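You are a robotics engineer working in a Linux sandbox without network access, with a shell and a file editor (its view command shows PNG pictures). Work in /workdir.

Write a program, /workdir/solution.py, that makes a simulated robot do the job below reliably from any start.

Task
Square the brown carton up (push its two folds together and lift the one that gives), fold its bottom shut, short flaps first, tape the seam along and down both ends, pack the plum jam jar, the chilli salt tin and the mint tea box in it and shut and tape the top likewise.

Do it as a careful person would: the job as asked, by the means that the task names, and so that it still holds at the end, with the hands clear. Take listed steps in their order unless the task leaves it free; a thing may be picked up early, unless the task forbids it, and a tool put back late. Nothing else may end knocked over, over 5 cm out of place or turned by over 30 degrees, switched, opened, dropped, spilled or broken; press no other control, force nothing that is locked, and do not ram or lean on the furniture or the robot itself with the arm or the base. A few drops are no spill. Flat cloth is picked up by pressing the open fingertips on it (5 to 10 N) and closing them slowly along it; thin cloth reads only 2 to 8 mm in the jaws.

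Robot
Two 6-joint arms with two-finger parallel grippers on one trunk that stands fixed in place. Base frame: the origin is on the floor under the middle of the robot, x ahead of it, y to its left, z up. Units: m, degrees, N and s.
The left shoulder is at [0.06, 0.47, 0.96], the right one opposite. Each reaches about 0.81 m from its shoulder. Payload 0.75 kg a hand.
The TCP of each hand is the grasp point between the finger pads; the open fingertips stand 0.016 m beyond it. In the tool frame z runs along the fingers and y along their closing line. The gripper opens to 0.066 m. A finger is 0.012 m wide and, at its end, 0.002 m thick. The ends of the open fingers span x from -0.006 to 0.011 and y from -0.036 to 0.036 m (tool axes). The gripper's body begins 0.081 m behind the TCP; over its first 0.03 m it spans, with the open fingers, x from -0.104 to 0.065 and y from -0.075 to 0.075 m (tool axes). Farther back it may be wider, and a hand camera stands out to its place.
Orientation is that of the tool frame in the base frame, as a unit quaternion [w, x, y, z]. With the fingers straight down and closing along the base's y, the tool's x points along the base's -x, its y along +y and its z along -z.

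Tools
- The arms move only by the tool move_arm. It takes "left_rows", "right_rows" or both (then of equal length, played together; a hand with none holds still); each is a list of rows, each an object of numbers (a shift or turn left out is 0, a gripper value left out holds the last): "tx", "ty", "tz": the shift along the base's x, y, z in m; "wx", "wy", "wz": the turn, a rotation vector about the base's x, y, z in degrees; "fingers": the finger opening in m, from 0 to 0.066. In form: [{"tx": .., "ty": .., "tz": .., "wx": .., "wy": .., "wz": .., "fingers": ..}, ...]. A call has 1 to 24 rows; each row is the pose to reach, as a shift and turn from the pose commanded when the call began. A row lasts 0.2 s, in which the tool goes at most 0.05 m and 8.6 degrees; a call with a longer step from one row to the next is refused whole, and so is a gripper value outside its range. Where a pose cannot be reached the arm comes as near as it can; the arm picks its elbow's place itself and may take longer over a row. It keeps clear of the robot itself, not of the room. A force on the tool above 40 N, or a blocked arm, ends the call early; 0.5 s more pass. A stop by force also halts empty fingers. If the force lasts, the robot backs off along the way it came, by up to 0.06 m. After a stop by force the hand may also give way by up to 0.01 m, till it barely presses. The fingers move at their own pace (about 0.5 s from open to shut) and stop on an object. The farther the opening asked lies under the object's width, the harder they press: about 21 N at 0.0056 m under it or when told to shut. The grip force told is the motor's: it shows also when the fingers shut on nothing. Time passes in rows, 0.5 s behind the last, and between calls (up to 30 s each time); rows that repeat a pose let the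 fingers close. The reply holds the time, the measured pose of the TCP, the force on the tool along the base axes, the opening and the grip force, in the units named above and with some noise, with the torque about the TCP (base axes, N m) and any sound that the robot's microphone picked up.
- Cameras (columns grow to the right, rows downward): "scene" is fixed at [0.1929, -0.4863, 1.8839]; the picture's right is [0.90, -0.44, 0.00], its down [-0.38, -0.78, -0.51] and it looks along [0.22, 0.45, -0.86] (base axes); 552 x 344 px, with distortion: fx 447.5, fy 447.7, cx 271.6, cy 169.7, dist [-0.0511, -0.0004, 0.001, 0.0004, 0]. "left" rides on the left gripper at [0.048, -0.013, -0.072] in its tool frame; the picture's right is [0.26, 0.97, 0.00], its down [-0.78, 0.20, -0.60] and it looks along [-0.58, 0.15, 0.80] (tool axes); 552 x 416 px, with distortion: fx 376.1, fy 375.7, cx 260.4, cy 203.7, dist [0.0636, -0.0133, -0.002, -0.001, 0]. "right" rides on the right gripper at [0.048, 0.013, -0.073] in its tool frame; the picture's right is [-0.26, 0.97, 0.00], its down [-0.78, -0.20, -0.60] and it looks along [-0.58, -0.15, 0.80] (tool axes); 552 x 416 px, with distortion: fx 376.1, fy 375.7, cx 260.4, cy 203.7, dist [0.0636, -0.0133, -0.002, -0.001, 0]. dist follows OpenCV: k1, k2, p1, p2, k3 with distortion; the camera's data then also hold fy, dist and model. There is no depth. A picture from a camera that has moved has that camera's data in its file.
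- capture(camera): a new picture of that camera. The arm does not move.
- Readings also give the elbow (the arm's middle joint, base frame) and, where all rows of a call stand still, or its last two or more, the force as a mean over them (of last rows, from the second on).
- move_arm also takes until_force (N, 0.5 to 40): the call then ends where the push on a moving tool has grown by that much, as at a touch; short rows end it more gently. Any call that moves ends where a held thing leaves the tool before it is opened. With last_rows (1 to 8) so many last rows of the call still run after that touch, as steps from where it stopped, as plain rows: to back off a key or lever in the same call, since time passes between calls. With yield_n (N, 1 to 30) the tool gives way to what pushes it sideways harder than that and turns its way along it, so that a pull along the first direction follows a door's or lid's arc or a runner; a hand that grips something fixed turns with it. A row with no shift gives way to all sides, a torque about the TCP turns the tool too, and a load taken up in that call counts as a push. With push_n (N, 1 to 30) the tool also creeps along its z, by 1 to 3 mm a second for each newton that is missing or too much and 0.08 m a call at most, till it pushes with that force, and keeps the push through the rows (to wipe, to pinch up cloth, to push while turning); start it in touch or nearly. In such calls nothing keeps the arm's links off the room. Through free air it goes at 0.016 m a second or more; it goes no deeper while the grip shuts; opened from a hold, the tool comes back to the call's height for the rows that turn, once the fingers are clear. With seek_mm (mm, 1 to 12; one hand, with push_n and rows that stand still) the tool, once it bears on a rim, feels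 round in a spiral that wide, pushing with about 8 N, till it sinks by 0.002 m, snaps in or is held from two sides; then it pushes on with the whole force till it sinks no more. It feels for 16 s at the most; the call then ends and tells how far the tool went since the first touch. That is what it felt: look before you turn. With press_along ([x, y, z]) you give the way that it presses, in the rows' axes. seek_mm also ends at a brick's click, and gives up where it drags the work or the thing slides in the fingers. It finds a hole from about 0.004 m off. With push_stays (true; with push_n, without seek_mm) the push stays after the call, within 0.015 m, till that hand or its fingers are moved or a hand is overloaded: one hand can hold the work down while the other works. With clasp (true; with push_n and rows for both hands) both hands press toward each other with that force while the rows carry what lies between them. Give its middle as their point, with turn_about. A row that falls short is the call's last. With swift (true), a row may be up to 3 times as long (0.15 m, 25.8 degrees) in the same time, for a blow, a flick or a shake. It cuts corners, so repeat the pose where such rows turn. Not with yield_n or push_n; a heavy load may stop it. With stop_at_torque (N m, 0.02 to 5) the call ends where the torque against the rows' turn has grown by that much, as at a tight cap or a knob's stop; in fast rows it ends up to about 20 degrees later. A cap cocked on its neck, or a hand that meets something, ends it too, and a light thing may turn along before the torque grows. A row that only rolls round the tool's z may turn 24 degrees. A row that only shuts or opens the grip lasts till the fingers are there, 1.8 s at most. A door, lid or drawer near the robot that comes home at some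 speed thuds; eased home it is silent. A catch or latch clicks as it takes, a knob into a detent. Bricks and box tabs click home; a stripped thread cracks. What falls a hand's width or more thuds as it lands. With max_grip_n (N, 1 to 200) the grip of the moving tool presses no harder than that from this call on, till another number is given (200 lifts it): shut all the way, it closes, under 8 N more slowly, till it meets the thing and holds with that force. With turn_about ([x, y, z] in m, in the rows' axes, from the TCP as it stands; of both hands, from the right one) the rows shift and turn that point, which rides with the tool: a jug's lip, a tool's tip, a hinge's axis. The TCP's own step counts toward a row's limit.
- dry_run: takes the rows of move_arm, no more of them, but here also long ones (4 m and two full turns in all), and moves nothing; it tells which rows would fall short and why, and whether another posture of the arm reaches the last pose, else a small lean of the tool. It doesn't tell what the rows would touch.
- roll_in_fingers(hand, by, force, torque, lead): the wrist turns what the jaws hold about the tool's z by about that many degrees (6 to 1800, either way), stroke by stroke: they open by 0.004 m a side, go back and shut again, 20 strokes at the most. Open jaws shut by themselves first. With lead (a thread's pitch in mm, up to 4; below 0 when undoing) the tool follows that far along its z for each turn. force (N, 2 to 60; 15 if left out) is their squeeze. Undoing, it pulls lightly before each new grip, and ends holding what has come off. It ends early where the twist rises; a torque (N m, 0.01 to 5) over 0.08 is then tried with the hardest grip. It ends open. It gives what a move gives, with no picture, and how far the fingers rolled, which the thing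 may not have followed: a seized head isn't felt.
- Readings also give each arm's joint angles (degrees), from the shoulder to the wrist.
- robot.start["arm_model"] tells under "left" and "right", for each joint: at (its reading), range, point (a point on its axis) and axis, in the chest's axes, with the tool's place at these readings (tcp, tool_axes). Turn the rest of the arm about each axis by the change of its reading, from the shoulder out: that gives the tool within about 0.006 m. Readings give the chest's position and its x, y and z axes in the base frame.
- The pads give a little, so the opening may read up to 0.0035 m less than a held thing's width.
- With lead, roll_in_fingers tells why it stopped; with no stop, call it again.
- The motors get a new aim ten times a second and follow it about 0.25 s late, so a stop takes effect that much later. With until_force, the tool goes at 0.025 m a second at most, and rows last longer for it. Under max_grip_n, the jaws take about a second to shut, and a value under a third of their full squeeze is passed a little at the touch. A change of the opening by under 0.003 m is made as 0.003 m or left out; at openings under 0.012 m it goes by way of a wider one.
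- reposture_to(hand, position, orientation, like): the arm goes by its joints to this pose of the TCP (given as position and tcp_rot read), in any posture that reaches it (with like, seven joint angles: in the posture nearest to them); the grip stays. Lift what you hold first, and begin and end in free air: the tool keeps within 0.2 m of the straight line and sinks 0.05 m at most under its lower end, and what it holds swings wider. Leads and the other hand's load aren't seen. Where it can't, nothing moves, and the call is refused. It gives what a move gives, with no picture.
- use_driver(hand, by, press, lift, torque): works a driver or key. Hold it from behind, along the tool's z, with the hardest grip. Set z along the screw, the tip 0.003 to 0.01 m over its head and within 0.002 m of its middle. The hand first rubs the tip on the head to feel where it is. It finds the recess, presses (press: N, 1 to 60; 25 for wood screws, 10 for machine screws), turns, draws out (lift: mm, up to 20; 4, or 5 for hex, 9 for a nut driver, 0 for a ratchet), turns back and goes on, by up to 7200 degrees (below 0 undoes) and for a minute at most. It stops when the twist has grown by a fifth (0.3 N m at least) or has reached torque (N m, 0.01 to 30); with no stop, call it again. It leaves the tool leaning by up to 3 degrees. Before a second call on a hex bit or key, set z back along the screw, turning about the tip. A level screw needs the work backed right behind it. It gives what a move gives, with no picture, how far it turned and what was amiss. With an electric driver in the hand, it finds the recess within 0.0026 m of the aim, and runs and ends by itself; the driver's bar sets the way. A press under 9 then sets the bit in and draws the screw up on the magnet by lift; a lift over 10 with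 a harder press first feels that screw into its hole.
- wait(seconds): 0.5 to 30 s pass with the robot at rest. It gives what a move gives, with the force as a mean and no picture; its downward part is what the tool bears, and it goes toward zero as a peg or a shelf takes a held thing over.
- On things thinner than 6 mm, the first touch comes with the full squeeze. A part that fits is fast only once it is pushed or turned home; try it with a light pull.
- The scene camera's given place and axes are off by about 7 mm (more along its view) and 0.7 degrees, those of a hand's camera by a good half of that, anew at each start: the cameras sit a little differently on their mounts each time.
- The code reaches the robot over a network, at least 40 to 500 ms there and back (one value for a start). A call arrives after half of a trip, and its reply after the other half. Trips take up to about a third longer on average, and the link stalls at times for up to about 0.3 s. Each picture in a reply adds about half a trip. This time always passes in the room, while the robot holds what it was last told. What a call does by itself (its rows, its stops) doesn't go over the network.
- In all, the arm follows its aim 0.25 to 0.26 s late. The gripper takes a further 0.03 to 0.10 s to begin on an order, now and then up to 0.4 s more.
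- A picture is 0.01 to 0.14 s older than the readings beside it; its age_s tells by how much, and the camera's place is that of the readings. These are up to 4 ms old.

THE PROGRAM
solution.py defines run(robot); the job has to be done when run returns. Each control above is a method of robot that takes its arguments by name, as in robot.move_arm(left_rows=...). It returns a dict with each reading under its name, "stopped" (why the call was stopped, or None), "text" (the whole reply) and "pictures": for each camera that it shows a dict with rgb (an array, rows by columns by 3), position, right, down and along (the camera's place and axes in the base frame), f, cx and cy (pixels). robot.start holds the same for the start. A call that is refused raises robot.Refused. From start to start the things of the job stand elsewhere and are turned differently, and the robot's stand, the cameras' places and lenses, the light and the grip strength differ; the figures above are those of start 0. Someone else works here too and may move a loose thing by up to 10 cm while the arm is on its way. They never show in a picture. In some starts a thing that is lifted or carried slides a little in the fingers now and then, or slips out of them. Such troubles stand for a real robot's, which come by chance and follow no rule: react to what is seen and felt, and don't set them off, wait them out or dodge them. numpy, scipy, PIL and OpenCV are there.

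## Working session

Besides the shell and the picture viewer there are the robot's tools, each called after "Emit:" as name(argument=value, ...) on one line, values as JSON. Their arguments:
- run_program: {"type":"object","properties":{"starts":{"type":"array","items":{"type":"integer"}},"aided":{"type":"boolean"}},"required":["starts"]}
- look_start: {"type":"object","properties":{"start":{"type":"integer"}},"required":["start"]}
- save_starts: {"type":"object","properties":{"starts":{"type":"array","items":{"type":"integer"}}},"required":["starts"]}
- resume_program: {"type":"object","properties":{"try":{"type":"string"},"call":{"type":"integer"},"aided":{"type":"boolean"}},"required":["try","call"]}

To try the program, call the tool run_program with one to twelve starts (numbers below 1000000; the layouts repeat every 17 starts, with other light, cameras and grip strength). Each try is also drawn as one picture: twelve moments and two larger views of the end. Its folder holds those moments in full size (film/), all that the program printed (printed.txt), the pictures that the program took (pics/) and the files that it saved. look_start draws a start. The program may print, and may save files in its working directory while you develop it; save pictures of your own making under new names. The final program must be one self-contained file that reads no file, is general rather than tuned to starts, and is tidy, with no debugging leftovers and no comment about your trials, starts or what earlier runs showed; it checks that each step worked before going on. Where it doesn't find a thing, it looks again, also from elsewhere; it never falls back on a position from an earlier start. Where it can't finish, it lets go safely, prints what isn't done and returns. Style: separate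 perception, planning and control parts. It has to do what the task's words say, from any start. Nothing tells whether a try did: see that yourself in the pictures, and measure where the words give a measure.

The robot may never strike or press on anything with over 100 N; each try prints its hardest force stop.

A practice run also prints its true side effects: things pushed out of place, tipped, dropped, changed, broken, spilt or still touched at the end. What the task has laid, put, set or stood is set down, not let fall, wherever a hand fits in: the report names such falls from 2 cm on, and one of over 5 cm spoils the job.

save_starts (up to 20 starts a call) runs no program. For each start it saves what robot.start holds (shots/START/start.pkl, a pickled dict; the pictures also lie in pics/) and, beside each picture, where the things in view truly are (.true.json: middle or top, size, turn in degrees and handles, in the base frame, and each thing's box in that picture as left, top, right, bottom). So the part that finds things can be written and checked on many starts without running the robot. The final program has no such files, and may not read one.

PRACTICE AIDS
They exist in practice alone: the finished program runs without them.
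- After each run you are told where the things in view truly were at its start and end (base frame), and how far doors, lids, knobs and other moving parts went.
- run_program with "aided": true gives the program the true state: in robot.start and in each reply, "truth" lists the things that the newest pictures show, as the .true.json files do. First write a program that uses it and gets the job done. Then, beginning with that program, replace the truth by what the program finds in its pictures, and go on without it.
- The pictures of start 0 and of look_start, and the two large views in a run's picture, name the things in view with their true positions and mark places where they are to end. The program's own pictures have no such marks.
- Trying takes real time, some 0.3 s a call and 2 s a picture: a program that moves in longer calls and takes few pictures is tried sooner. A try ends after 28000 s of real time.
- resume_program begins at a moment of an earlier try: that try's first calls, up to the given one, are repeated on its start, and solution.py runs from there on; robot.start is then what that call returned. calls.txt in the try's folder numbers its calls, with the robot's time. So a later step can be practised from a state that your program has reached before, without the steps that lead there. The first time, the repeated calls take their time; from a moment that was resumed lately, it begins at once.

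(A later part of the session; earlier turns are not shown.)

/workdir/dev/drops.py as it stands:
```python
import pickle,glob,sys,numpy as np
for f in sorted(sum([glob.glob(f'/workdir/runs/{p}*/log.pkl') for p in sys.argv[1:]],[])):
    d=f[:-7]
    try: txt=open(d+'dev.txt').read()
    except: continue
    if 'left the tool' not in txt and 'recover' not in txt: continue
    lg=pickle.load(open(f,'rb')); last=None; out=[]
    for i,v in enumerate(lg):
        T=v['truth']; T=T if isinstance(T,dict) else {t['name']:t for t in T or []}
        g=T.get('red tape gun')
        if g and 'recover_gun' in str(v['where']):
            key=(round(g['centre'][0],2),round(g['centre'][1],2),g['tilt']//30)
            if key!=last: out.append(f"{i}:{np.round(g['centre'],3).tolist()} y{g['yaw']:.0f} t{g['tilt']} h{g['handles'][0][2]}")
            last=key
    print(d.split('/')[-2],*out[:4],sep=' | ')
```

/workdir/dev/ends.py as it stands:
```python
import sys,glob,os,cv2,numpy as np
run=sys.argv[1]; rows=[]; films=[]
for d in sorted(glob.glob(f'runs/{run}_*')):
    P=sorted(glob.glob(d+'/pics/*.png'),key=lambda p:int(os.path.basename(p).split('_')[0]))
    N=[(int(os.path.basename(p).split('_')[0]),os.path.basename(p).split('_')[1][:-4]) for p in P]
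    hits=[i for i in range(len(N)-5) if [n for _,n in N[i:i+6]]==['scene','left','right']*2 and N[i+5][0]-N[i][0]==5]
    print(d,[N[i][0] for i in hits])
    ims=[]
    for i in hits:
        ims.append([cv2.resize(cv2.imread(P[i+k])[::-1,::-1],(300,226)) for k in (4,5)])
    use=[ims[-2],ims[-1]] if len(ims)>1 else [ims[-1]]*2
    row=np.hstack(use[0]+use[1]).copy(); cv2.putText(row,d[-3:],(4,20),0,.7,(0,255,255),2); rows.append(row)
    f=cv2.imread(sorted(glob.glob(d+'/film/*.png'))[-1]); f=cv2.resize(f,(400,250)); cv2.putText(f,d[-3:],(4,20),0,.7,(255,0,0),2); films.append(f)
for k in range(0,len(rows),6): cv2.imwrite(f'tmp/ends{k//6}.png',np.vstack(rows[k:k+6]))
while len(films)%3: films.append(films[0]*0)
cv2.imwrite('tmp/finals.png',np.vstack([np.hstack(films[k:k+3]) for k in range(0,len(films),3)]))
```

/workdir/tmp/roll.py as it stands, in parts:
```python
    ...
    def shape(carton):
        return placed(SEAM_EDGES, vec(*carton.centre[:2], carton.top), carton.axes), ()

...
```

```bash
cd /workdir; python dev/ends.py 099; grep -c . runs/099_*/printed.txt | tr '\n' ' '; python dev/drops.py 09 2>&1 | tail -20
```

```text
runs/099_start312 [128, 159, 273, 276, 524]
runs/099_start313 [117, 148, 263, 266, 508]
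runs/099_start314 [140, 171, 289, 292, 528]
runs/099_start315 [108, 139, 255, 258, 491]
runs/099_start316 [130, 161, 277, 280, 515]
runs/099_start317 [105, 137, 250, 253, 490]
runs/099_start318 [105, 138, 268, 271, 511, 523, 603]
runs/099_start319 [110, 142, 259, 262, 512]
runs/099_start320 [104, 137, 255, 258, 501]
runs/099_start321 [146, 177, 289, 292, 527]
runs/099_start322 [142, 173, 290, 293, 530]
runs/099_start323 [106, 139, 268, 271, 508]
runs/099_start312/printed.txt:1 runs/099_start313/printed.txt:1 runs/099_start314/printed.txt:1 runs/099_start315/printed.txt:1 runs/099_start316/printed.txt:1 runs/099_start317/printed.txt:1 runs/099_start318/printed.txt:2 runs/099_start319/printed.txt:1 runs/099_start320/printed.txt:1 runs/099_start321/printed.txt:1 runs/099_start322/printed.txt:1 runs/099_start323/printed.txt:1 090_start270 | 74:[0.403, 0.35, 0.769] y23 t0 h0.769 | 101:[0.33, 0.193, 0.767] y17 t176 h0.76 | 113:[0.328, 0.199, 0.767] y17 t176 h0.76 | 137:[0.327, 0.209, 0.767] y18 t175 h0.76
090_start271 | 85:[0.445, 0.312, 0.767] y-21 t176 h0.761 | 91:[0.388, 0.463, 0.769] y28 t0 h0.769 | 104:[0.53, 0.134, 0.769] y-17 t0 h0.769 | 120:[0.571, 0.43, 0.769] y-3 t0 h0.769
090_start272 | 77:[0.36, 0.288, 0.767] y27 t174 h0.758 | 91:[0.404, 0.472, 0.769] y29 t0 h0.769
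090_start273 | 84:[0.584, 0.054, 0.789] y102 t90 h0.772
090_start274 | 85:[0.551, 0.031, 0.769] y44 t0 h0.769
090_start275 | 85:[0.484, 0.165, 0.767] y86 t176 h0.761 | 103:[0.412, 0.468, 0.769] y27 t0 h0.769 | 122:[0.434, 0.182, 0.769] y29 t0 h0.769 | 154:[0.419, 0.447, 0.769] y7 t0 h0.769
090_start276 | 25:[0.496, 0.328, 0.769] y-8 t0 h0.769 | 90:[0.437, 0.119, 0.823] y48 t90 h0.892
090_start277 | 81:[0.599, 0.056, 0.769] y88 t0 h0.769
090_start278 | 85:[0.582, 0.0, 0.769] y82 t0 h0.769
090_start279 | 85:[0.467, 0.158, 0.767] y95 t176 h0.761 | 105:[0.418, 0.466, 0.769] y27 t0 h0.769
091_start279 | 0:[0.467, 0.158, 0.767] y95 t176 h0.761 | 6:[0.471, 0.397, 0.767] y98 t176 h0.761 | 8:[0.47, 0.391, 0.767] y98 t176 h0.761 | 14:[0.402, 0.464, 0.769] y28 t0 h0.769
092_start277 | 2:[0.599, 0.056, 0.769] y88 t0 h0.769 | 4:[0.504, 0.421, 0.769] y117 t0 h0.769
095_start173 | 68:[0.382, 0.33, 0.769] y-9 t0 h0.769 | 72:[0.441, 0.432, 0.769] y9 t0 h0.769 | 134:[0.41, 0.287, 0.769] y59 t0 h0.769 | 138:[0.474, 0.407, 0.769] y70 t0 h0.769
095_start265 | 23:[0.372, 0.39, 0.769] y15 t0 h0.769
095_start283 | 106:[0.338, 0.383, 0.785] y11 t90 h0.756
095_start284 | 66:[0.574, 0.425, 0.769] y-21 t0 h0.769
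096_start283 | 0:[0.338, 0.383, 0.785] y11 t90 h0.756 | 6:[0.345, 0.323, 0.785] y2 t90 h0.757 | 14:[0.344, 0.262, 0.785] y-9 t90 h0.758 | 32:[0.353, 0.34, 0.786] y-5 t90 h0.761
097_start283 | 0:[0.338, 0.383, 0.785] y11 t90 h0.756 | 6:[0.353, 0.342, 0.769] y13 t0 h0.769
```

```bash
cd /workdir; sed -i 's/use=\[ims\[-2\],ims\[-1\]\] if len(ims)>1 else \[ims\[-1\]\]\*2/use=[ims[min(3,len(ims)-1)],ims[-1]]/' dev/ends.py; python dev/ends.py 099 >/dev/null; python - <<'EOF'
import cv2,numpy as np
a=np.vstack([cv2.imread('/workdir/tmp/ends0.png'),cv2.imread('/workdir/tmp/ends1.png')])
h=a.shape[0]//2
cv2.imwrite('/workdir/tmp/m.png',cv2.resize(np.hstack([a[:h],a[h:]]),None,fx=.72,fy=.72,interpolation=cv2.INTER_AREA))
EOF
```

```text
(no output)
```

View /workdir/tmp/m.png

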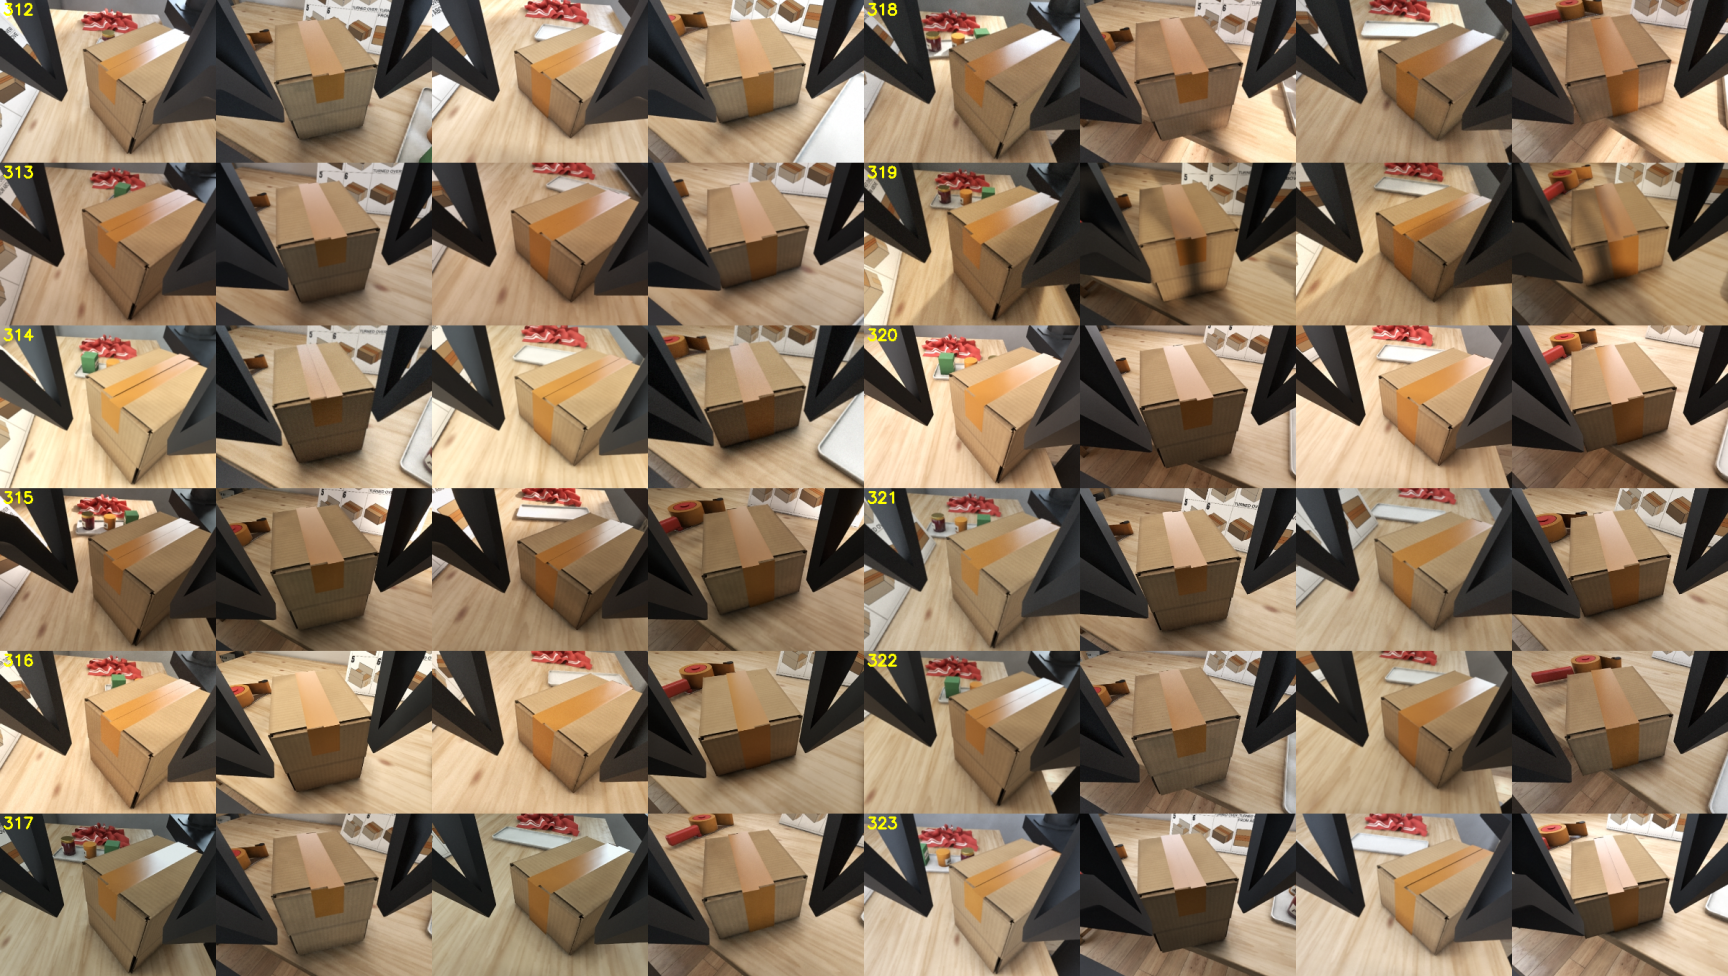

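View /workdir/tmp/finals.png

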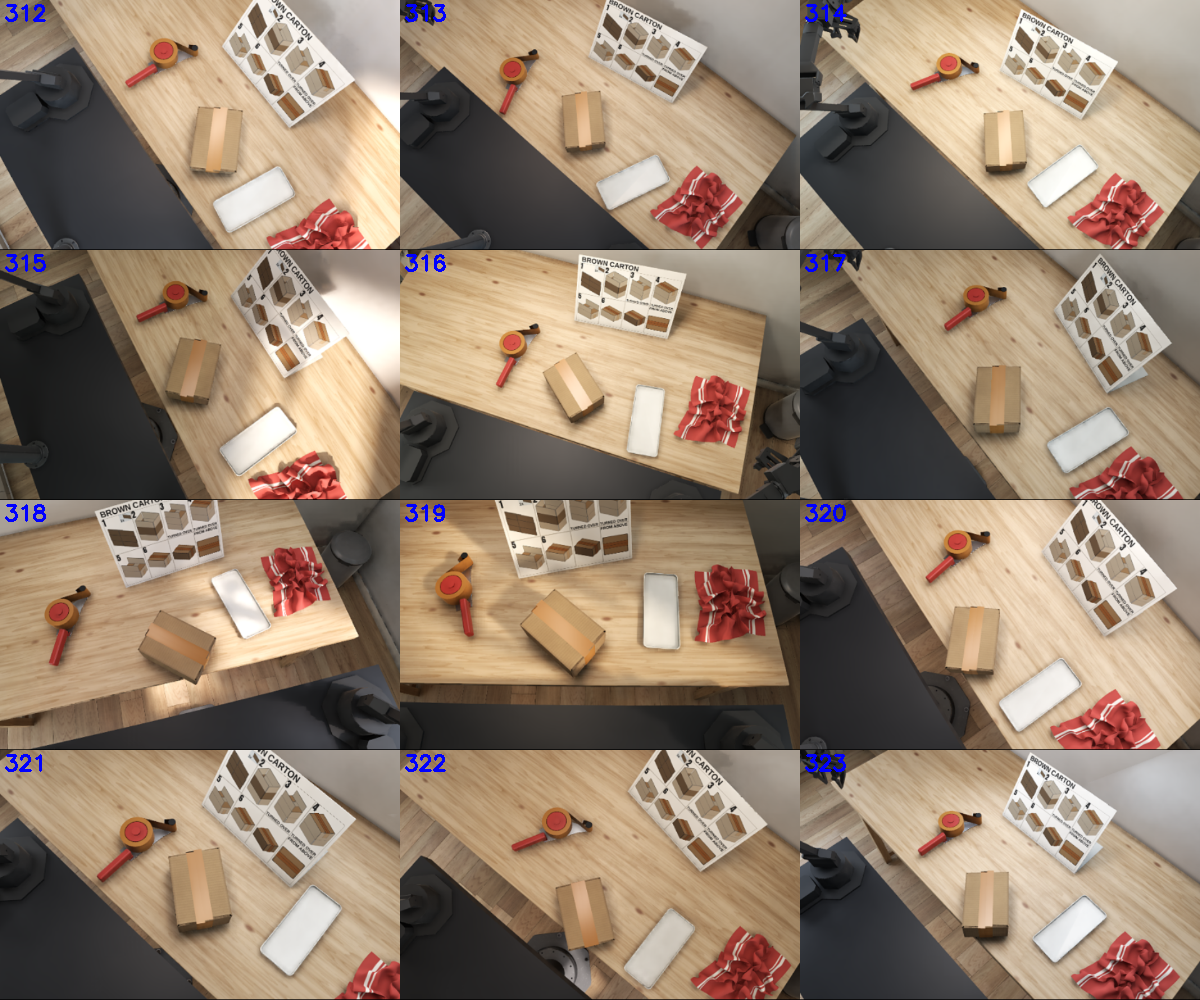

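Emit:
run_program(starts=[1009,4242,7777,12345,31415,58008,90210,141421,271828,500001,667408,999331])

```text
start 1009: the program ran to its end; ended at 784 s after 499 calls; force stops 0; side effects: none; picture: runs/100_start1009/film.png
truly, at the start (base frame, m): plum jam jar middle [0.478, -0.245, 0.775], turned 81.0 degrees; brown carton inside top [0.322, 0.12, 0.818], turned -90.0 degrees; chilli salt tin middle [0.389, -0.232, 0.77], turned 81.0 degrees; mint tea box middle [0.3, -0.219, 0.777], turned 81.0 degrees; brown carton left wall middle [0.365, 0.15, 0.748], turned to 2.0 degrees (shut 90.0, open 0.0); brown carton left top flap middle [0.447, 0.15, 0.748], turned to 0.0 degrees (shut 90.0, open 0.0); brown carton front top flap middle [0.451, 0.12, 0.742], turned to 0.0 degrees (shut 90.0, open 0.0); brown carton left bottom flap middle [0.282, 0.15, 0.748], turned to 0.0 degrees (shut 90.0, open 0.0); brown carton front bottom flap middle [0.278, 0.12, 0.742], turned to 0.0 degrees (shut 90.0, open 0.0); brown carton back wall middle [0.364, -0.03, 0.751], turned to 178.0 degrees (shut 90.0, open 0.0); red tape gun middle [0.406, 0.4, 0.769], turned 0.0 degrees; brown carton back top flap middle [0.451, -0.03, 0.751], turned to 0.0 degrees (shut 90.0, open 0.0); brown carton back bottom flap middle [0.278, -0.03, 0.751], turned to 0.0 degrees (shut 90.0, open 0.0); pantry tray middle [0.389, -0.232, 0.746], turned 81.0 degrees; leaflet middle [0.755, 0.1, 0.873], turned -90.0 degrees
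truly, at the end (base frame, m): brown carton middle [0.458, -0.04, 0.79], turned -131.0 degrees; tea towel middle [0.484, -0.501, 0.752], its own corners [[0.341, -0.362, 0.741], [0.36, -0.605, 0.741], [0.612, -0.628, 0.741], [0.609, -0.395, 0.741]], 48% lying open; red tape gun middle [0.406, 0.402, 0.769], turned -1.0 degrees
truly, parts that move: brown carton left wall turns from 90 (shut) to 0 (open) degrees: 2 at the start, 2 to 135 on the way, 87.4 at the end; brown carton left top flap turns from 90 (shut) to 0 (open) degrees: 0 at the start, -51.6 to 109.3 on the way, 90 at the end; brown carton front top flap turns from 90 (shut) to 0 (open) degrees: 0 at the start, -53.9 to 90.3 on the way, 90.2 at the end; brown carton left bottom flap turns from 90 (shut) to 0 (open) degrees: 0 at the start, -1.1 to 151.2 on the way, 89.7 at the end; brown carton front bottom flap turns from 90 (shut) to 0 (open) degrees: 0 at the start, -0.1 to 90.4 on the way, 90 at the end; brown carton back wall turns from 90 (shut) to 0 (open) degrees: 178 at the start, 45 to 178 on the way, 92.6 at the end; brown carton back top flap turns from 90 (shut) to 0 (open) degrees: 0 at the start, -47.7 to 90.3 on the way, 90.3 at the end; brown carton back bottom flap turns from 90 (shut) to 0 (open) degrees: 0 at the start, 0 to 90.4 on the way, 90.1 at the end
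The job is done.

start 4242: the program ran to its end; ended at 972 s after 480 calls; force stops 0; side effects: none; picture: runs/100_start4242/film.png
truly, at the start (base frame, m): brown carton middle [0.415, 0.07, 0.742], turned -90.0 degrees; plum jam jar middle [0.583, -0.303, 0.775], turned 97.0 degrees; brown carton inside top [0.372, 0.07, 0.818], turned -90.0 degrees; chilli salt tin middle [0.494, -0.313, 0.77], turned 97.0 degrees; mint tea box middle [0.404, -0.324, 0.777], turned 97.0 degrees; brown carton left bottom flap middle [0.332, 0.1, 0.748], turned to 0.0 degrees (shut 90.0, open 0.0); brown carton front bottom flap middle [0.328, 0.07, 0.742], turned to 0.0 degrees (shut 90.0, open 0.0); brown carton left wall middle [0.415, 0.1, 0.748], turned to 2.0 degrees (shut 90.0, open 0.0); brown carton back bottom flap middle [0.328, -0.08, 0.751], turned to 0.0 degrees (shut 90.0, open 0.0); brown carton back wall middle [0.414, -0.08, 0.751], turned to 178.0 degrees (shut 90.0, open 0.0); brown carton left top flap middle [0.497, 0.1, 0.748], turned to 0.0 degrees (shut 90.0, open 0.0); brown carton front top flap middle [0.501, 0.07, 0.742], turned to 0.0 degrees (shut 90.0, open 0.0); brown carton right wall middle [0.414, -0.11, 0.744], turned to 2.0 degrees (shut 90.0, open 0.0); pantry tray middle [0.494, -0.313, 0.746], turned 97.0 degrees; brown carton back top flap middle [0.501, -0.08, 0.751], turned to 0.0 degrees (shut 90.0, open 0.0); brown carton right top flap middle [0.497, -0.11, 0.744], turned to -0.0 degrees (shut 90.0, open 0.0)
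truly, at the end (base frame, m): brown carton middle [0.461, -0.026, 0.79], turned -126.0 degrees; tea towel middle [0.534, -0.551, 0.752], its own corners [[0.391, -0.412, 0.741], [0.41, -0.655, 0.741], [0.662, -0.678, 0.741], [0.659, -0.445, 0.741]], 48% lying open
truly, parts that move: brown carton left bottom flap turns from 90 (shut) to 0 (open) degrees: 0 at the start, -0.2 to 150.7 on the way, 89.7 at the end; brown carton front bottom flap turns from 90 (shut) to 0 (open) degrees: 0 at the start, 0 to 90.6 on the way, 90 at the end; brown carton left wall turns from 90 (shut) to 0 (open) degrees: 2 at the start, 2 to 135 on the way, 89.3 at the end; brown carton back bottom flap turns from 90 (shut) to 0 (open) degrees: 0 at the start, 0 to 90.5 on the way, 90.1 at the end; brown carton back wall turns from 90 (shut) to 0 (open) degrees: 178 at the start, 45 to 178 on the way, 90.7 at the end; brown carton left top flap turns from 90 (shut) to 0 (open) degrees: 0 at the start, -53.4 to 110.5 on the way, 90 at the end; brown carton front top flap turns from 90 (shut) to 0 (open) degrees: 0 at the start, -50.5 to 89.8 on the way, 89.8 at the end; brown carton right wall turns from 90 (shut) to 0 (open) degrees: 2 at the start, 2 to 92.5 on the way, 89.3 at the end
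The job is done.

start 7777: the program ran to its end; ended at 773 s after 487 calls; force stops 0; side effects: none; picture: runs/100_start7777/film.png
truly, at the start (base frame, m): plum jam jar middle [0.368, -0.228, 0.775], turned -102.0 degrees; brown carton inside top [0.318, 0.139, 0.818], turned -109.0 degrees; chilli salt tin middle [0.456, -0.246, 0.77], turned -102.0 degrees; mint tea box middle [0.544, -0.264, 0.777], turned -102.0 degrees; brown carton back top flap middle [0.391, -0.045, 0.751], turned to 0.0 degrees (shut 90.0, open 0.0); brown carton back wall middle [0.309, -0.016, 0.751], turned to 178.0 degrees (shut 90.0, open 0.0); brown carton left wall middle [0.368, 0.154, 0.748], turned to 2.0 degrees (shut 90.0, open 0.0); brown carton back bottom flap middle [0.228, 0.012, 0.751], turned to 0.0 degrees (shut 90.0, open 0.0); brown carton left bottom flap middle [0.29, 0.181, 0.748], turned to 0.0 degrees (shut 90.0, open 0.0); brown carton front bottom flap middle [0.277, 0.154, 0.742], turned to 0.0 degrees (shut 90.0, open 0.0); pantry tray middle [0.456, -0.246, 0.746], turned -102.0 degrees; brown carton left top flap middle [0.446, 0.127, 0.748], turned to 0.0 degrees (shut 90.0, open 0.0); brown carton front top flap middle [0.44, 0.097, 0.742], turned to 0.0 degrees (shut 90.0, open 0.0)
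truly, at the end (base frame, m): brown carton middle [0.45, -0.025, 0.79], turned -128.0 degrees; tea towel middle [0.484, -0.501, 0.752], its own corners [[0.341, -0.362, 0.741], [0.36, -0.605, 0.741], [0.612, -0.628, 0.741], [0.609, -0.395, 0.741]], 48% lying open; red tape gun middle [0.447, 0.438, 0.769], turned -23.0 degrees
truly, parts that move: brown carton back top flap turns from 90 (shut) to 0 (open) degrees: 0 at the start, -45.3 to 90.3 on the way, 90.3 at the end; brown carton back wall turns from 90 (shut) to 0 (open) degrees: 178 at the start, 45 to 178 on the way, 90.7 at the end; brown carton left wall turns from 90 (shut) to 0 (open) degrees: 2 at the start, 2 to 135 on the way, 89.3 at the end; brown carton back bottom flap turns from 90 (shut) to 0 (open) degrees: 0 at the start, 0 to 90.5 on the way, 90.2 at the end; brown carton left bottom flap turns from 90 (shut) to 0 (open) degrees: 0 at the start, -0.6 to 152.1 on the way, 89.7 at the end; brown carton front bottom flap turns from 90 (shut) to 0 (open) degrees: 0 at the start, 0 to 90.6 on the way, 90.1 at the end; brown carton left top flap turns from 90 (shut) to 0 (open) degrees: 0 at the start, -51.5 to 107.2 on the way, 90 at the end; brown carton front top flap turns from 90 (shut) to 0 (open) degrees: 0 at the start, -51 to 90.3 on the way, 90.2 at the end
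The job is done.

start 12345: the program ran to its end; ended at 938 s after 546 calls; force stops 0; side effects: none; picture: runs/100_start12345/film.png
truly, at the start (base frame, m): plum jam jar middle [0.255, -0.26, 0.775], turned -90.0 degrees; brown carton inside top [0.272, 0.12, 0.818], turned -90.0 degrees; chilli salt tin middle [0.345, -0.26, 0.77], turned -90.0 degrees; mint tea box middle [0.435, -0.26, 0.777], turned -90.0 degrees; brown carton left wall middle [0.315, 0.15, 0.748], turned to 2.0 degrees (shut 90.0, open 0.0); brown carton left top flap middle [0.397, 0.15, 0.748], turned to 0.0 degrees (shut 90.0, open 0.0); brown carton left bottom flap middle [0.232, 0.15, 0.748], turned to 0.0 degrees (shut 90.0, open 0.0); brown carton front top flap middle [0.401, 0.12, 0.742], turned to 0.0 degrees (shut 90.0, open 0.0); brown carton front bottom flap middle [0.228, 0.12, 0.742], turned to 0.0 degrees (shut 90.0, open 0.0); brown carton back wall middle [0.314, -0.03, 0.751], turned to 178.0 degrees (shut 90.0, open 0.0); pantry tray middle [0.345, -0.26, 0.746], turned -90.0 degrees; brown carton back top flap middle [0.401, -0.03, 0.751], turned to 0.0 degrees (shut 90.0, open 0.0); brown carton back bottom flap middle [0.228, -0.03, 0.751], turned to 0.0 degrees (shut 90.0, open 0.0); red tape gun middle [0.356, 0.4, 0.769], turned 0.0 degrees; leaflet middle [0.705, 0.1, 0.873], turned -90.0 degrees
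truly, at the end (base frame, m): brown carton middle [0.467, -0.059, 0.79], turned -138.0 degrees; tea towel middle [0.434, -0.501, 0.752], its own corners [[0.291, -0.362, 0.741], [0.31, -0.605, 0.741], [0.562, -0.628, 0.741], [0.559, -0.395, 0.741]], 48% lying open; red tape gun middle [0.353, 0.405, 0.769], turned 0.0 degrees
truly, parts that move: brown carton left wall turns from 90 (shut) to 0 (open) degrees: 2 at the start, 2 to 135 on the way, 87.5 at the end; brown carton left top flap turns from 90 (shut) to 0 (open) degrees: 0 at the start, -55.7 to 106.3 on the way, 90 at the end; brown carton left bottom flap turns from 90 (shut) to 0 (open) degrees: 0 at the start, -0.8 to 155.9 on the way, 89.7 at the end; brown carton front top flap turns from 90 (shut) to 0 (open) degrees: 0 at the start, -53.3 to 90.3 on the way, 90.2 at the end; brown carton front bottom flap turns from 90 (shut) to 0 (open) degrees: 0 at the start, 0 to 90.4 on the way, 90 at the end; brown carton back wall turns from 90 (shut) to 0 (open) degrees: 178 at the start, 45 to 178 on the way, 92.5 at the end; brown carton back top flap turns from 90 (shut) to 0 (open) degrees: 0 at the start, -45.4 to 90.3 on the way, 90.3 at the end; brown carton back bottom flap turns from 90 (shut) to 0 (open) degrees: 0 at the start, 0 to 90 on the way, 90 at the end
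Trouble in shutting and taping its bottom: a move was cut short: stopped in row 11 (left hand): the held thing left the tool; the commanded pose is now the measured one.
Trouble in shutting and taping its top: the long flaps do not go down.
The job is done.

start 31415: the program ran to its end; ended at 1024 s after 512 calls; force stops 0; side effects: none; picture: runs/100_start31415/film.png
truly, at the start (base frame, m): brown carton middle [0.414, 0.085, 0.742], turned -90.0 degrees; plum jam jar middle [0.371, -0.257, 0.775], turned -91.0 degrees; brown carton inside top [0.372, 0.085, 0.818], turned -90.0 degrees; chilli salt tin middle [0.461, -0.258, 0.77], turned -91.0 degrees; mint tea box middle [0.55, -0.259, 0.777], turned -91.0 degrees; pantry tray middle [0.461, -0.258, 0.746], turned -91.0 degrees; brown carton right wall middle [0.414, -0.095, 0.744], turned to 2.0 degrees (shut 90.0, open 0.0); brown carton right top flap middle [0.496, -0.095, 0.744], turned to -0.0 degrees (shut 90.0, open 0.0); brown carton back wall middle [0.414, -0.065, 0.751], turned to 178.0 degrees (shut 90.0, open 0.0); brown carton back top flap middle [0.5, -0.065, 0.751], turned to 0.0 degrees (shut 90.0, open 0.0); brown carton back bottom flap middle [0.327, -0.064, 0.751], turned to 0.0 degrees (shut 90.0, open 0.0); brown carton left bottom flap middle [0.332, 0.116, 0.748], turned to 0.0 degrees (shut 90.0, open 0.0); brown carton front bottom flap middle [0.328, 0.086, 0.742], turned to 0.0 degrees (shut 90.0, open 0.0); brown carton left wall middle [0.414, 0.115, 0.748], turned to 2.0 degrees (shut 90.0, open 0.0); brown carton left top flap middle [0.497, 0.115, 0.748], turned to 0.0 degrees (shut 90.0, open 0.0); brown carton front top flap middle [0.5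, 0.085, 0.742], turned to 0.0 degrees (shut 90.0, open 0.0)
truly, at the end (base frame, m): brown carton middle [0.45, -0.026, 0.79], turned -128.0 degrees
truly, parts that move: brown carton right wall turns from 90 (shut) to 0 (open) degrees: 2 at the start, 2 to 92.4 on the way, 89.7 at the end; brown carton right top flap turns from 90 (shut) to 0 (open) degrees: -0 at the start, -48.8 to 100.4 on the way, 90 at the end; brown carton back wall turns from 90 (shut) to 0 (open) degrees: 178 at the start, 45 to 178 on the way, 90.3 at the end; brown carton back top flap turns from 90 (shut) to 0 (open) degrees: 0 at the start, -43 to 90.3 on the way, 90.3 at the end; brown carton back bottom flap turns from 90 (shut) to 0 (open) degrees: 0 at the start, 0 to 90.2 on the way, 90 at the end; brown carton left bottom flap turns from 90 (shut) to 0 (open) degrees: 0 at the start, -0.6 to 152.9 on the way, 89.7 at the end; brown carton front bottom flap turns from 90 (shut) to 0 (open) degrees: 0 at the start, 0 to 90.7 on the way, 90 at the end; brown carton left wall turns from 90 (shut) to 0 (open) degrees: 2 at the start, 2 to 135 on the way, 89.7 at the end
The job is done.

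start 58008: the program ran to its end; ended at 827 s after 486 calls; force stops 0; side effects: none; picture: runs/100_start58008/film.png
truly, at the start (base frame, m): brown carton middle [0.393, 0.054, 0.742], turned -87.0 degrees; plum jam jar middle [0.55, -0.265, 0.775], turned 103.0 degrees; brown carton inside top [0.351, 0.051, 0.818], turned -87.0 degrees; chilli salt tin middle [0.463, -0.285, 0.77], turned 103.0 degrees; mint tea box middle [0.375, -0.305, 0.777], turned 103.0 degrees; brown carton left bottom flap middle [0.309, 0.079, 0.748], turned to 0.0 degrees (shut 90.0, open 0.0); brown carton left wall middle [0.391, 0.084, 0.748], turned to 2.0 degrees (shut 90.0, open 0.0); brown carton front bottom flap middle [0.306, 0.049, 0.742], turned to 0.0 degrees (shut 90.0, open 0.0); brown carton left top flap middle [0.473, 0.089, 0.748], turned to 0.0 degrees (shut 90.0, open 0.0); brown carton front top flap middle [0.479, 0.059, 0.742], turned to 0.0 degrees (shut 90.0, open 0.0); brown carton back bottom flap middle [0.315, -0.101, 0.751], turned to 0.0 degrees (shut 90.0, open 0.0); brown carton back wall middle [0.401, -0.096, 0.751], turned to 178.0 degrees (shut 90.0, open 0.0); brown carton right bottom flap middle [0.321, -0.131, 0.744], turned to -0.0 degrees (shut 90.0, open 0.0); brown carton right wall middle [0.403, -0.126, 0.744], turned to 2.0 degrees (shut 90.0, open 0.0); brown carton back top flap middle [0.488, -0.091, 0.751], turned to 0.0 degrees (shut 90.0, open 0.0); brown carton right top flap middle [0.485, -0.121, 0.744], turned to -0.0 degrees (shut 90.0, open 0.0)
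truly, at the end (base frame, m): brown carton middle [0.449, -0.02, 0.79], turned -127.0 degrees; tea towel middle [0.534, -0.551, 0.752], its own corners [[0.391, -0.412, 0.741], [0.41, -0.655, 0.741], [0.662, -0.678, 0.741], [0.659, -0.445, 0.741]], 48% lying open
truly, parts that move: brown carton left bottom flap turns from 90 (shut) to 0 (open) degrees: 0 at the start, -0.4 to 151.5 on the way, 89.7 at the end; brown carton left wall turns from 90 (shut) to 0 (open) degrees: 2 at the start, 2 to 135 on the way, 89.6 at the end; brown carton front bottom flap turns from 90 (shut) to 0 (open) degrees: 0 at the start, 0 to 90.5 on the way, 90 at the end; brown carton left top flap turns from 90 (shut) to 0 (open) degrees: 0 at the start, -52.8 to 109.1 on the way, 90 at the end; brown carton front top flap turns from 90 (shut) to 0 (open) degrees: 0 at the start, -52.4 to 89.8 on the way, 89.7 at the end; brown carton back bottom flap turns from 90 (shut) to 0 (open) degrees: 0 at the start, 0 to 90.5 on the way, 90.1 at the end; brown carton back wall turns from 90 (shut) to 0 (open) degrees: 178 at the start, 45 to 178 on the way, 90.4 at the end; brown carton right bottom flap turns from 90 (shut) to 0 (open) degrees: -0 at the start, -0.9 to 152 on the way, 89.7 at the end
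The job is done.

start 90210: the program ran to its end; ended at 888 s after 501 calls; force stops 0; side effects: none; picture: runs/100_start90210/film.png
truly, at the start (base frame, m): plum jam jar middle [0.368, -0.228, 0.775], turned -102.0 degrees; brown carton inside top [0.318, 0.139, 0.818], turned -109.0 degrees; chilli salt tin middle [0.456, -0.246, 0.77], turned -102.0 degrees; mint tea box middle [0.544, -0.264, 0.777], turned -102.0 degrees; brown carton left wall middle [0.368, 0.154, 0.748], turned to 2.0 degrees (shut 90.0, open 0.0); brown carton left bottom flap middle [0.29, 0.181, 0.748], turned to 0.0 degrees (shut 90.0, open 0.0); brown carton left top flap middle [0.446, 0.127, 0.748], turned to 0.0 degrees (shut 90.0, open 0.0); brown carton front bottom flap middle [0.277, 0.154, 0.742], turned to 0.0 degrees (shut 90.0, open 0.0); brown carton front top flap middle [0.44, 0.097, 0.742], turned to 0.0 degrees (shut 90.0, open 0.0); brown carton back wall middle [0.309, -0.016, 0.751], turned to 178.0 degrees (shut 90.0, open 0.0); brown carton back bottom flap middle [0.228, 0.012, 0.751], turned to 0.0 degrees (shut 90.0, open 0.0); brown carton back top flap middle [0.391, -0.045, 0.751], turned to 0.0 degrees (shut 90.0, open 0.0); red tape gun middle [0.448, 0.439, 0.769], turned -22.0 degrees; pantry tray middle [0.456, -0.246, 0.746], turned -102.0 degrees; leaflet middle [0.758, 0.068, 0.873], turned -82.0 degrees
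truly, at the end (base frame, m): brown carton middle [0.436, -0.028, 0.79], turned -132.0 degrees; tea towel middle [0.484, -0.501, 0.752], its own corners [[0.341, -0.362, 0.741], [0.36, -0.605, 0.741], [0.612, -0.628, 0.741], [0.609, -0.395, 0.741]], 48% lying open; red tape gun middle [0.451, 0.435, 0.769], turned -23.0 degrees
truly, parts that move: brown carton left wall turns from 90 (shut) to 0 (open) degrees: 2 at the start, 2 to 135 on the way, 89.1 at the end; brown carton left bottom flap turns from 90 (shut) to 0 (open) degrees: 0 at the start, -1.5 to 150.3 on the way, 89.7 at the end; brown carton left top flap turns from 90 (shut) to 0 (open) degrees: 0 at the start, -53.7 to 106.9 on the way, 90 at the end; brown carton front bottom flap turns from 90 (shut) to 0 (open) degrees: 0 at the start, 0 to 90.5 on the way, 90 at the end; brown carton front top flap turns from 90 (shut) to 0 (open) degrees: 0 at the start, -50.8 to 89.3 on the way, 89.2 at the end; brown carton back wall turns from 90 (shut) to 0 (open) degrees: 178 at the start, 45 to 178 on the way, 90.9 at the end; brown carton back bottom flap turns from 90 (shut) to 0 (open) degrees: 0 at the start, 0 to 90 on the way, 90 at the end; brown carton back top flap turns from 90 (shut) to 0 (open) degrees: 0 at the start, -51.5 to 90.3 on the way, 90.3 at the end
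The job is done.

start 141421: the program ran to its end; ended at 835 s after 567 calls; force stops 0; side effects: none; picture: runs/100_start141421/film.png
truly, at the start (base frame, m): plum jam jar middle [0.612, -0.292, 0.775], turned 90.0 degrees; brown carton inside top [0.329, 0.074, 0.818], turned -11.0 degrees; chilli salt tin middle [0.522, -0.292, 0.77], turned 90.0 degrees; mint tea box middle [0.432, -0.292, 0.777], turned 90.0 degrees; pantry tray middle [0.522, -0.292, 0.746], turned 90.0 degrees; brown carton left bottom flap middle [0.292, 0.04, 0.748], turned to 0.0 degrees (shut 90.0, open 0.0); brown carton left wall middle [0.308, 0.121, 0.748], turned to 2.0 degrees (shut 90.0, open 0.0); brown carton front bottom flap middle [0.321, 0.031, 0.742], turned to 0.0 degrees (shut 90.0, open 0.0); brown carton back bottom flap middle [0.469, 0.004, 0.751], turned to 0.0 degrees (shut 90.0, open 0.0); brown carton left top flap middle [0.323, 0.202, 0.748], turned to 0.0 degrees (shut 90.0, open 0.0); brown carton right bottom flap middle [0.499, 0.002, 0.744], turned to -0.0 degrees (shut 90.0, open 0.0); brown carton front top flap middle [0.353, 0.201, 0.742], turned to 0.0 degrees (shut 90.0, open 0.0); brown carton back wall middle [0.485, 0.088, 0.751], turned to 178.0 degrees (shut 90.0, open 0.0); red tape gun middle [0.369, 0.291, 0.769], turned -2.0 degrees; brown carton back top flap middle [0.5, 0.173, 0.751], turned to 0.0 degrees (shut 90.0, open 0.0); leaflet middle [0.721, 0.009, 0.873], turned -96.0 degrees
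truly, at the end (base frame, m): brown carton middle [0.452, -0.028, 0.79], turned -131.0 degrees; tea towel middle [0.484, -0.601, 0.752], its own corners [[0.341, -0.462, 0.741], [0.36, -0.705, 0.741], [0.612, -0.728, 0.741], [0.609, -0.495, 0.741]], 48% lying open
truly, parts that move: brown carton left bottom flap turns from 90 (shut) to 0 (open) degrees: 0 at the start, -0.6 to 156.1 on the way, 89.7 at the end; brown carton left wall turns from 90 (shut) to 0 (open) degrees: 2 at the start, 2 to 134.7 on the way, 87.5 at the end; brown carton front bottom flap turns from 90 (shut) to 0 (open) degrees: 0 at the start, 0 to 90.5 on the way, 90 at the end; brown carton back bottom flap turns from 90 (shut) to 0 (open) degrees: 0 at the start, 0 to 90 on the way, 90 at the end; brown carton left top flap turns from 90 (shut) to 0 (open) degrees: 0 at the start, -54 to 110 on the way, 90 at the end; brown carton right bottom flap turns from 90 (shut) to 0 (open) degrees: -0 at the start, -0.9 to 154.9 on the way, 89.7 at the end; brown carton front top flap turns from 90 (shut) to 0 (open) degrees: 0 at the start, -47.8 to 89.5 on the way, 89.3 at the end; brown carton back wall turns from 90 (shut) to 0 (open) degrees: 178 at the start, 45.3 to 178 on the way, 92.5 at the end
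Trouble in shutting and taping its bottom: a move was cut short: stopped in row 5 (left hand): the held thing left the tool; the commanded pose is now the measured one.
The job is done.

start 271828: the program ran to its end; ended at 851 s after 509 calls; force stops 0; side effects: none; picture: runs/100_start271828/film.png
truly, at the start (base frame, m): brown carton middle [0.337, 0.116, 0.742], turned -11.0 degrees; plum jam jar middle [0.612, -0.292, 0.775], turned 90.0 degrees; brown carton inside top [0.329, 0.074, 0.818], turned -11.0 degrees; chilli salt tin middle [0.522, -0.292, 0.77], turned 90.0 degrees; mint tea box middle [0.432, -0.292, 0.777], turned 90.0 degrees; brown carton left bottom flap middle [0.292, 0.04, 0.748], turned to 0.0 degrees (shut 90.0, open 0.0); brown carton left wall middle [0.308, 0.121, 0.748], turned to 2.0 degrees (shut 90.0, open 0.0); brown carton front bottom flap middle [0.321, 0.031, 0.742], turned to 0.0 degrees (shut 90.0, open 0.0); brown carton left top flap middle [0.323, 0.202, 0.748], turned to 0.0 degrees (shut 90.0, open 0.0); brown carton front top flap middle [0.353, 0.201, 0.742], turned to 0.0 degrees (shut 90.0, open 0.0); brown carton back bottom flap middle [0.469, 0.004, 0.751], turned to 0.0 degrees (shut 90.0, open 0.0); brown carton back wall middle [0.485, 0.088, 0.751], turned to 178.0 degrees (shut 90.0, open 0.0); red tape gun middle [0.369, 0.291, 0.769], turned -2.0 degrees; brown carton back top flap middle [0.5, 0.173, 0.751], turned to 0.0 degrees (shut 90.0, open 0.0); pantry tray middle [0.522, -0.292, 0.746], turned 90.0 degrees
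truly, at the end (base frame, m): brown carton middle [0.457, -0.037, 0.79], turned -131.0 degrees; tea towel middle [0.484, -0.601, 0.752], its own corners [[0.341, -0.462, 0.741], [0.36, -0.705, 0.741], [0.612, -0.728, 0.741], [0.609, -0.495, 0.741]], 48% lying open
truly, parts that move: brown carton left bottom flap turns from 90 (shut) to 0 (open) degrees: 0 at the start, 0 to 155.2 on the way, 89.7 at the end; brown carton left wall turns from 90 (shut) to 0 (open) degrees: 2 at the start, 2 to 135 on the way, 87.4 at the end; brown carton front bottom flap turns from 90 (shut) to 0 (open) degrees: 0 at the start, 0 to 90.4 on the way, 90 at the end; brown carton left top flap turns from 90 (shut) to 0 (open) degrees: 0 at the start, -54.6 to 109.9 on the way, 90 at the end; brown carton front top flap turns from 90 (shut) to 0 (open) degrees: 0 at the start, -44.5 to 90.1 on the way, 90.1 at the end; brown carton back bottom flap turns from 90 (shut) to 0 (open) degrees: 0 at the start, 0 to 90 on the way, 90 at the end; brown carton back wall turns from 90 (shut) to 0 (open) degrees: 178 at the start, 45 to 178 on the way, 92.6 at the end; brown carton back top flap turns from 90 (shut) to 0 (open) degrees: 0 at the start, -48.1 to 90.3 on the way, 90.3 at the end
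The job is done.

start 500001: the program ran to its end; ended at 954 s after 475 calls; force stops 0; side effects: none; picture: runs/100_start500001/film.png
truly, at the start (base frame, m): brown carton middle [0.445, 0.096, 0.742], turned -83.0 degrees; plum jam jar middle [0.391, -0.254, 0.775], turned -90.0 degrees; brown carton inside top [0.403, 0.091, 0.818], turned -83.0 degrees; chilli salt tin middle [0.481, -0.255, 0.77], turned -90.0 degrees; mint tea box middle [0.571, -0.255, 0.777], turned -90.0 degrees; brown carton left bottom flap middle [0.359, 0.115, 0.748], turned to 0.0 degrees (shut 90.0, open 0.0); brown carton left wall middle [0.441, 0.126, 0.748], turned to 2.0 degrees (shut 90.0, open 0.0); brown carton front bottom flap middle [0.359, 0.085, 0.742], turned to 0.0 degrees (shut 90.0, open 0.0); brown carton left top flap middle [0.523, 0.137, 0.748], turned to 0.0 degrees (shut 90.0, open 0.0); brown carton front top flap middle [0.531, 0.107, 0.742], turned to 0.0 degrees (shut 90.0, open 0.0); brown carton back bottom flap middle [0.379, -0.064, 0.751], turned to 0.0 degrees (shut 90.0, open 0.0); brown carton back wall middle [0.464, -0.052, 0.751], turned to 178.0 degrees (shut 90.0, open 0.0); brown carton back top flap middle [0.55, -0.041, 0.751], turned to 0.0 degrees (shut 90.0, open 0.0); pantry tray middle [0.481, -0.255, 0.746], turned -90.0 degrees; red tape gun middle [0.514, 0.379, 0.769], turned 12.0 degrees
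truly, at the end (base frame, m): brown carton middle [0.454, -0.031, 0.79], turned -132.0 degrees
truly, parts that move: brown carton left bottom flap turns from 90 (shut) to 0 (open) degrees: 0 at the start, -0.5 to 151.8 on the way, 89.7 at the end; brown carton left wall turns from 90 (shut) to 0 (open) degrees: 2 at the start, 2 to 135 on the way, 87.4 at the end; brown carton front bottom flap turns from 90 (shut) to 0 (open) degrees: 0 at the start, 0 to 90.4 on the way, 90 at the end; brown carton left top flap turns from 90 (shut) to 0 (open) degrees: 0 at the start, -53.4 to 107.2 on the way, 90 at the end; brown carton front top flap turns from 90 (shut) to 0 (open) degrees: 0 at the start, -49.7 to 89.9 on the way, 89.8 at the end; brown carton back bottom flap turns from 90 (shut) to 0 (open) degrees: 0 at the start, 0 to 90.4 on the way, 90 at the end; brown carton back wall turns from 90 (shut) to 0 (open) degrees: 178 at the start, 45 to 178 on the way, 92.6 at the end; brown carton back top flap turns from 90 (shut) to 0 (open) degrees: 0 at the start, -46.3 to 90.3 on the way, 90.3 at the end
The job is done.

start 667408: the program ran to its end; ended at 743 s after 475 calls; force stops 0; side effects: none; picture: runs/100_start667408/film.png
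truly, at the start (base frame, m): brown carton middle [0.379, 0.173, 0.742], turned -99.0 degrees; plum jam jar middle [0.368, -0.236, 0.775], turned -87.0 degrees; brown carton inside top [0.338, 0.18, 0.818], turned -99.0 degrees; chilli salt tin middle [0.458, -0.23, 0.77], turned -87.0 degrees; mint tea box middle [0.548, -0.225, 0.777], turned -87.0 degrees; brown carton back wall middle [0.355, 0.025, 0.751], turned to 178.0 degrees (shut 90.0, open 0.0); brown carton right top flap middle [0.431, -0.018, 0.744], turned to -0.0 degrees (shut 90.0, open 0.0); brown carton back top flap middle [0.44, 0.011, 0.751], turned to 0.0 degrees (shut 90.0, open 0.0); brown carton back bottom flap middle [0.27, 0.039, 0.751], turned to 0.0 degrees (shut 90.0, open 0.0); pantry tray middle [0.458, -0.23, 0.746], turned -87.0 degrees; brown carton left bottom flap middle [0.303, 0.216, 0.748], turned to 0.0 degrees (shut 90.0, open 0.0); brown carton front bottom flap middle [0.294, 0.187, 0.742], turned to 0.0 degrees (shut 90.0, open 0.0); brown carton left wall middle [0.384, 0.203, 0.748], turned to 2.0 degrees (shut 90.0, open 0.0); brown carton left top flap middle [0.466, 0.189, 0.748], turned to 0.0 degrees (shut 90.0, open 0.0); brown carton front top flap middle [0.465, 0.159, 0.742], turned to 0.0 degrees (shut 90.0, open 0.0); red tape gun middle [0.431, 0.431, 0.769], turned -8.0 degrees
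truly, at the end (base frame, m): brown carton middle [0.459, -0.023, 0.79], turned -127.0 degrees; red tape gun middle [0.436, 0.426, 0.769], turned 1.0 degrees
truly, parts that move: brown carton back wall turns from 90 (shut) to 0 (open) degrees: 178 at the start, 45 to 178 on the way, 89.3 at the end; brown carton right top flap turns from 90 (shut) to 0 (open) degrees: -0 at the start, -51.7 to 101.1 on the way, 90 at the end; brown carton back top flap turns from 90 (shut) to 0 (open) degrees: 0 at the start, -44.9 to 90.3 on the way, 90.3 at the end; brown carton back bottom flap turns from 90 (shut) to 0 (open) degrees: 0 at the start, 0 to 90.5 on the way, 90 at the end; brown carton left bottom flap turns from 90 (shut) to 0 (open) degrees: 0 at the start, -0.8 to 150.9 on the way, 89.8 at the end; brown carton front bottom flap turns from 90 (shut) to 0 (open) degrees: 0 at the start, 0 to 90.6 on the way, 90.1 at the end; brown carton left wall turns from 90 (shut) to 0 (open) degrees: 2 at the start, 2 to 135 on the way, 90.7 at the end; brown carton left top flap turns from 90 (shut) to 0 (open) degrees: 0 at the start, -52.3 to 107.3 on the way, 90 at the end
The job is done.

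start 999331: the program ran to its end; ended at 814 s after 504 calls; force stops 0; side effects: none; picture: runs/100_start999331/film.png
truly, at the start (base frame, m): brown carton middle [0.315, 0.12, 0.742], turned -90.0 degrees; plum jam jar middle [0.255, -0.26, 0.775], turned -90.0 degrees; brown carton inside top [0.272, 0.12, 0.818], turned -90.0 degrees; chilli salt tin middle [0.345, -0.26, 0.77], turned -90.0 degrees; mint tea box middle [0.435, -0.26, 0.777], turned -90.0 degrees; brown carton left bottom flap middle [0.232, 0.15, 0.748], turned to 0.0 degrees (shut 90.0, open 0.0); brown carton left wall middle [0.315, 0.15, 0.748], turned to 2.0 degrees (shut 90.0, open 0.0); brown carton front bottom flap middle [0.228, 0.12, 0.742], turned to 0.0 degrees (shut 90.0, open 0.0); pantry tray middle [0.345, -0.26, 0.746], turned -90.0 degrees; brown carton left top flap middle [0.397, 0.15, 0.748], turned to 0.0 degrees (shut 90.0, open 0.0); brown carton front top flap middle [0.401, 0.12, 0.742], turned to 0.0 degrees (shut 90.0, open 0.0); brown carton back bottom flap middle [0.228, -0.03, 0.751], turned to 0.0 degrees (shut 90.0, open 0.0); brown carton back wall middle [0.314, -0.03, 0.751], turned to 178.0 degrees (shut 90.0, open 0.0); brown carton right top flap middle [0.397, -0.06, 0.744], turned to -0.0 degrees (shut 90.0, open 0.0); brown carton back top flap middle [0.401, -0.03, 0.751], turned to 0.0 degrees (shut 90.0, open 0.0); red tape gun middle [0.356, 0.4, 0.769], turned 0.0 degrees
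truly, at the end (base frame, m): brown carton middle [0.443, -0.023, 0.79], turned -130.0 degrees; tea towel middle [0.434, -0.501, 0.752], its own corners [[0.291, -0.362, 0.741], [0.31, -0.605, 0.741], [0.562, -0.628, 0.741], [0.559, -0.395, 0.741]], 48% lying open; red tape gun middle [0.356, 0.402, 0.769], turned 0.0 degrees
truly, parts that move: brown carton left bottom flap turns from 90 (shut) to 0 (open) degrees: 0 at the start, -0.7 to 155.1 on the way, 89.7 at the end; brown carton left wall turns from 90 (shut) to 0 (open) degrees: 2 at the start, 2 to 135 on the way, 89.5 at the end; brown carton front bottom flap turns from 90 (shut) to 0 (open) degrees: 0 at the start, 0 to 90.6 on the way, 90 at the end; brown carton left top flap turns from 90 (shut) to 0 (open) degrees: 0 at the start, -56.3 to 107.6 on the way, 90 at the end; brown carton front top flap turns from 90 (shut) to 0 (open) degrees: 0 at the start, -50.5 to 89.9 on the way, 89.8 at the end; brown carton back bottom flap turns from 90 (shut) to 0 (open) degrees: 0 at the start, 0 to 90 on the way, 90 at the end; brown carton back wall turns from 90 (shut) to 0 (open) degrees: 178 at the start, 45 to 178 on the way, 90.5 at the end; brown carton right top flap turns from 90 (shut) to 0 (open) degrees: -0 at the start, -52.7 to 102.8 on the way, 90 at the end
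Trouble in shutting and taping its bottom: a move was cut short: stopped in row 14 (left hand): the held thing left the tool; the commanded pose is now the measured one.
The job is done.
```

```bash
cd /workdir; cmp solution.py tmp/final_098.py && echo same; sed -i "s/d\[-3:\]/d.split('start')[1]/g" dev/ends.py; python dev/ends.py 100; python - <<'EOF'
import cv2,numpy as np
a=np.vstack([cv2.imread('/workdir/tmp/ends0.png'),cv2.imread('/workdir/tmp/ends1.png')])
h=a.shape[0]//2
cv2.imwrite('/workdir/tmp/m.png',cv2.resize(np.hstack([a[:h],a[h:]]),None,fx=.72,fy=.72,interpolation=cv2.INTER_AREA))
EOF
```

```text
same
runs/100_start1009 [133, 164, 282, 285, 526]
runs/100_start12345 [124, 156, 297, 300, 575]
runs/100_start141421 [148, 179, 361, 364, 598]
runs/100_start271828 [153, 184, 300, 303, 539]
runs/100_start31415 [154, 185, 304, 307, 537]
runs/100_start4242 [107, 138, 258, 261, 507]
runs/100_start500001 [113, 145, 260, 263, 503]
runs/100_start58008 [131, 162, 277, 280, 514]
runs/100_start667408 [108, 139, 257, 260, 499]
runs/100_start7777 [136, 167, 282, 285, 517]
runs/100_start90210 [140, 171, 286, 289, 529]
runs/100_start999331 [122, 153, 268, 271, 532]
```

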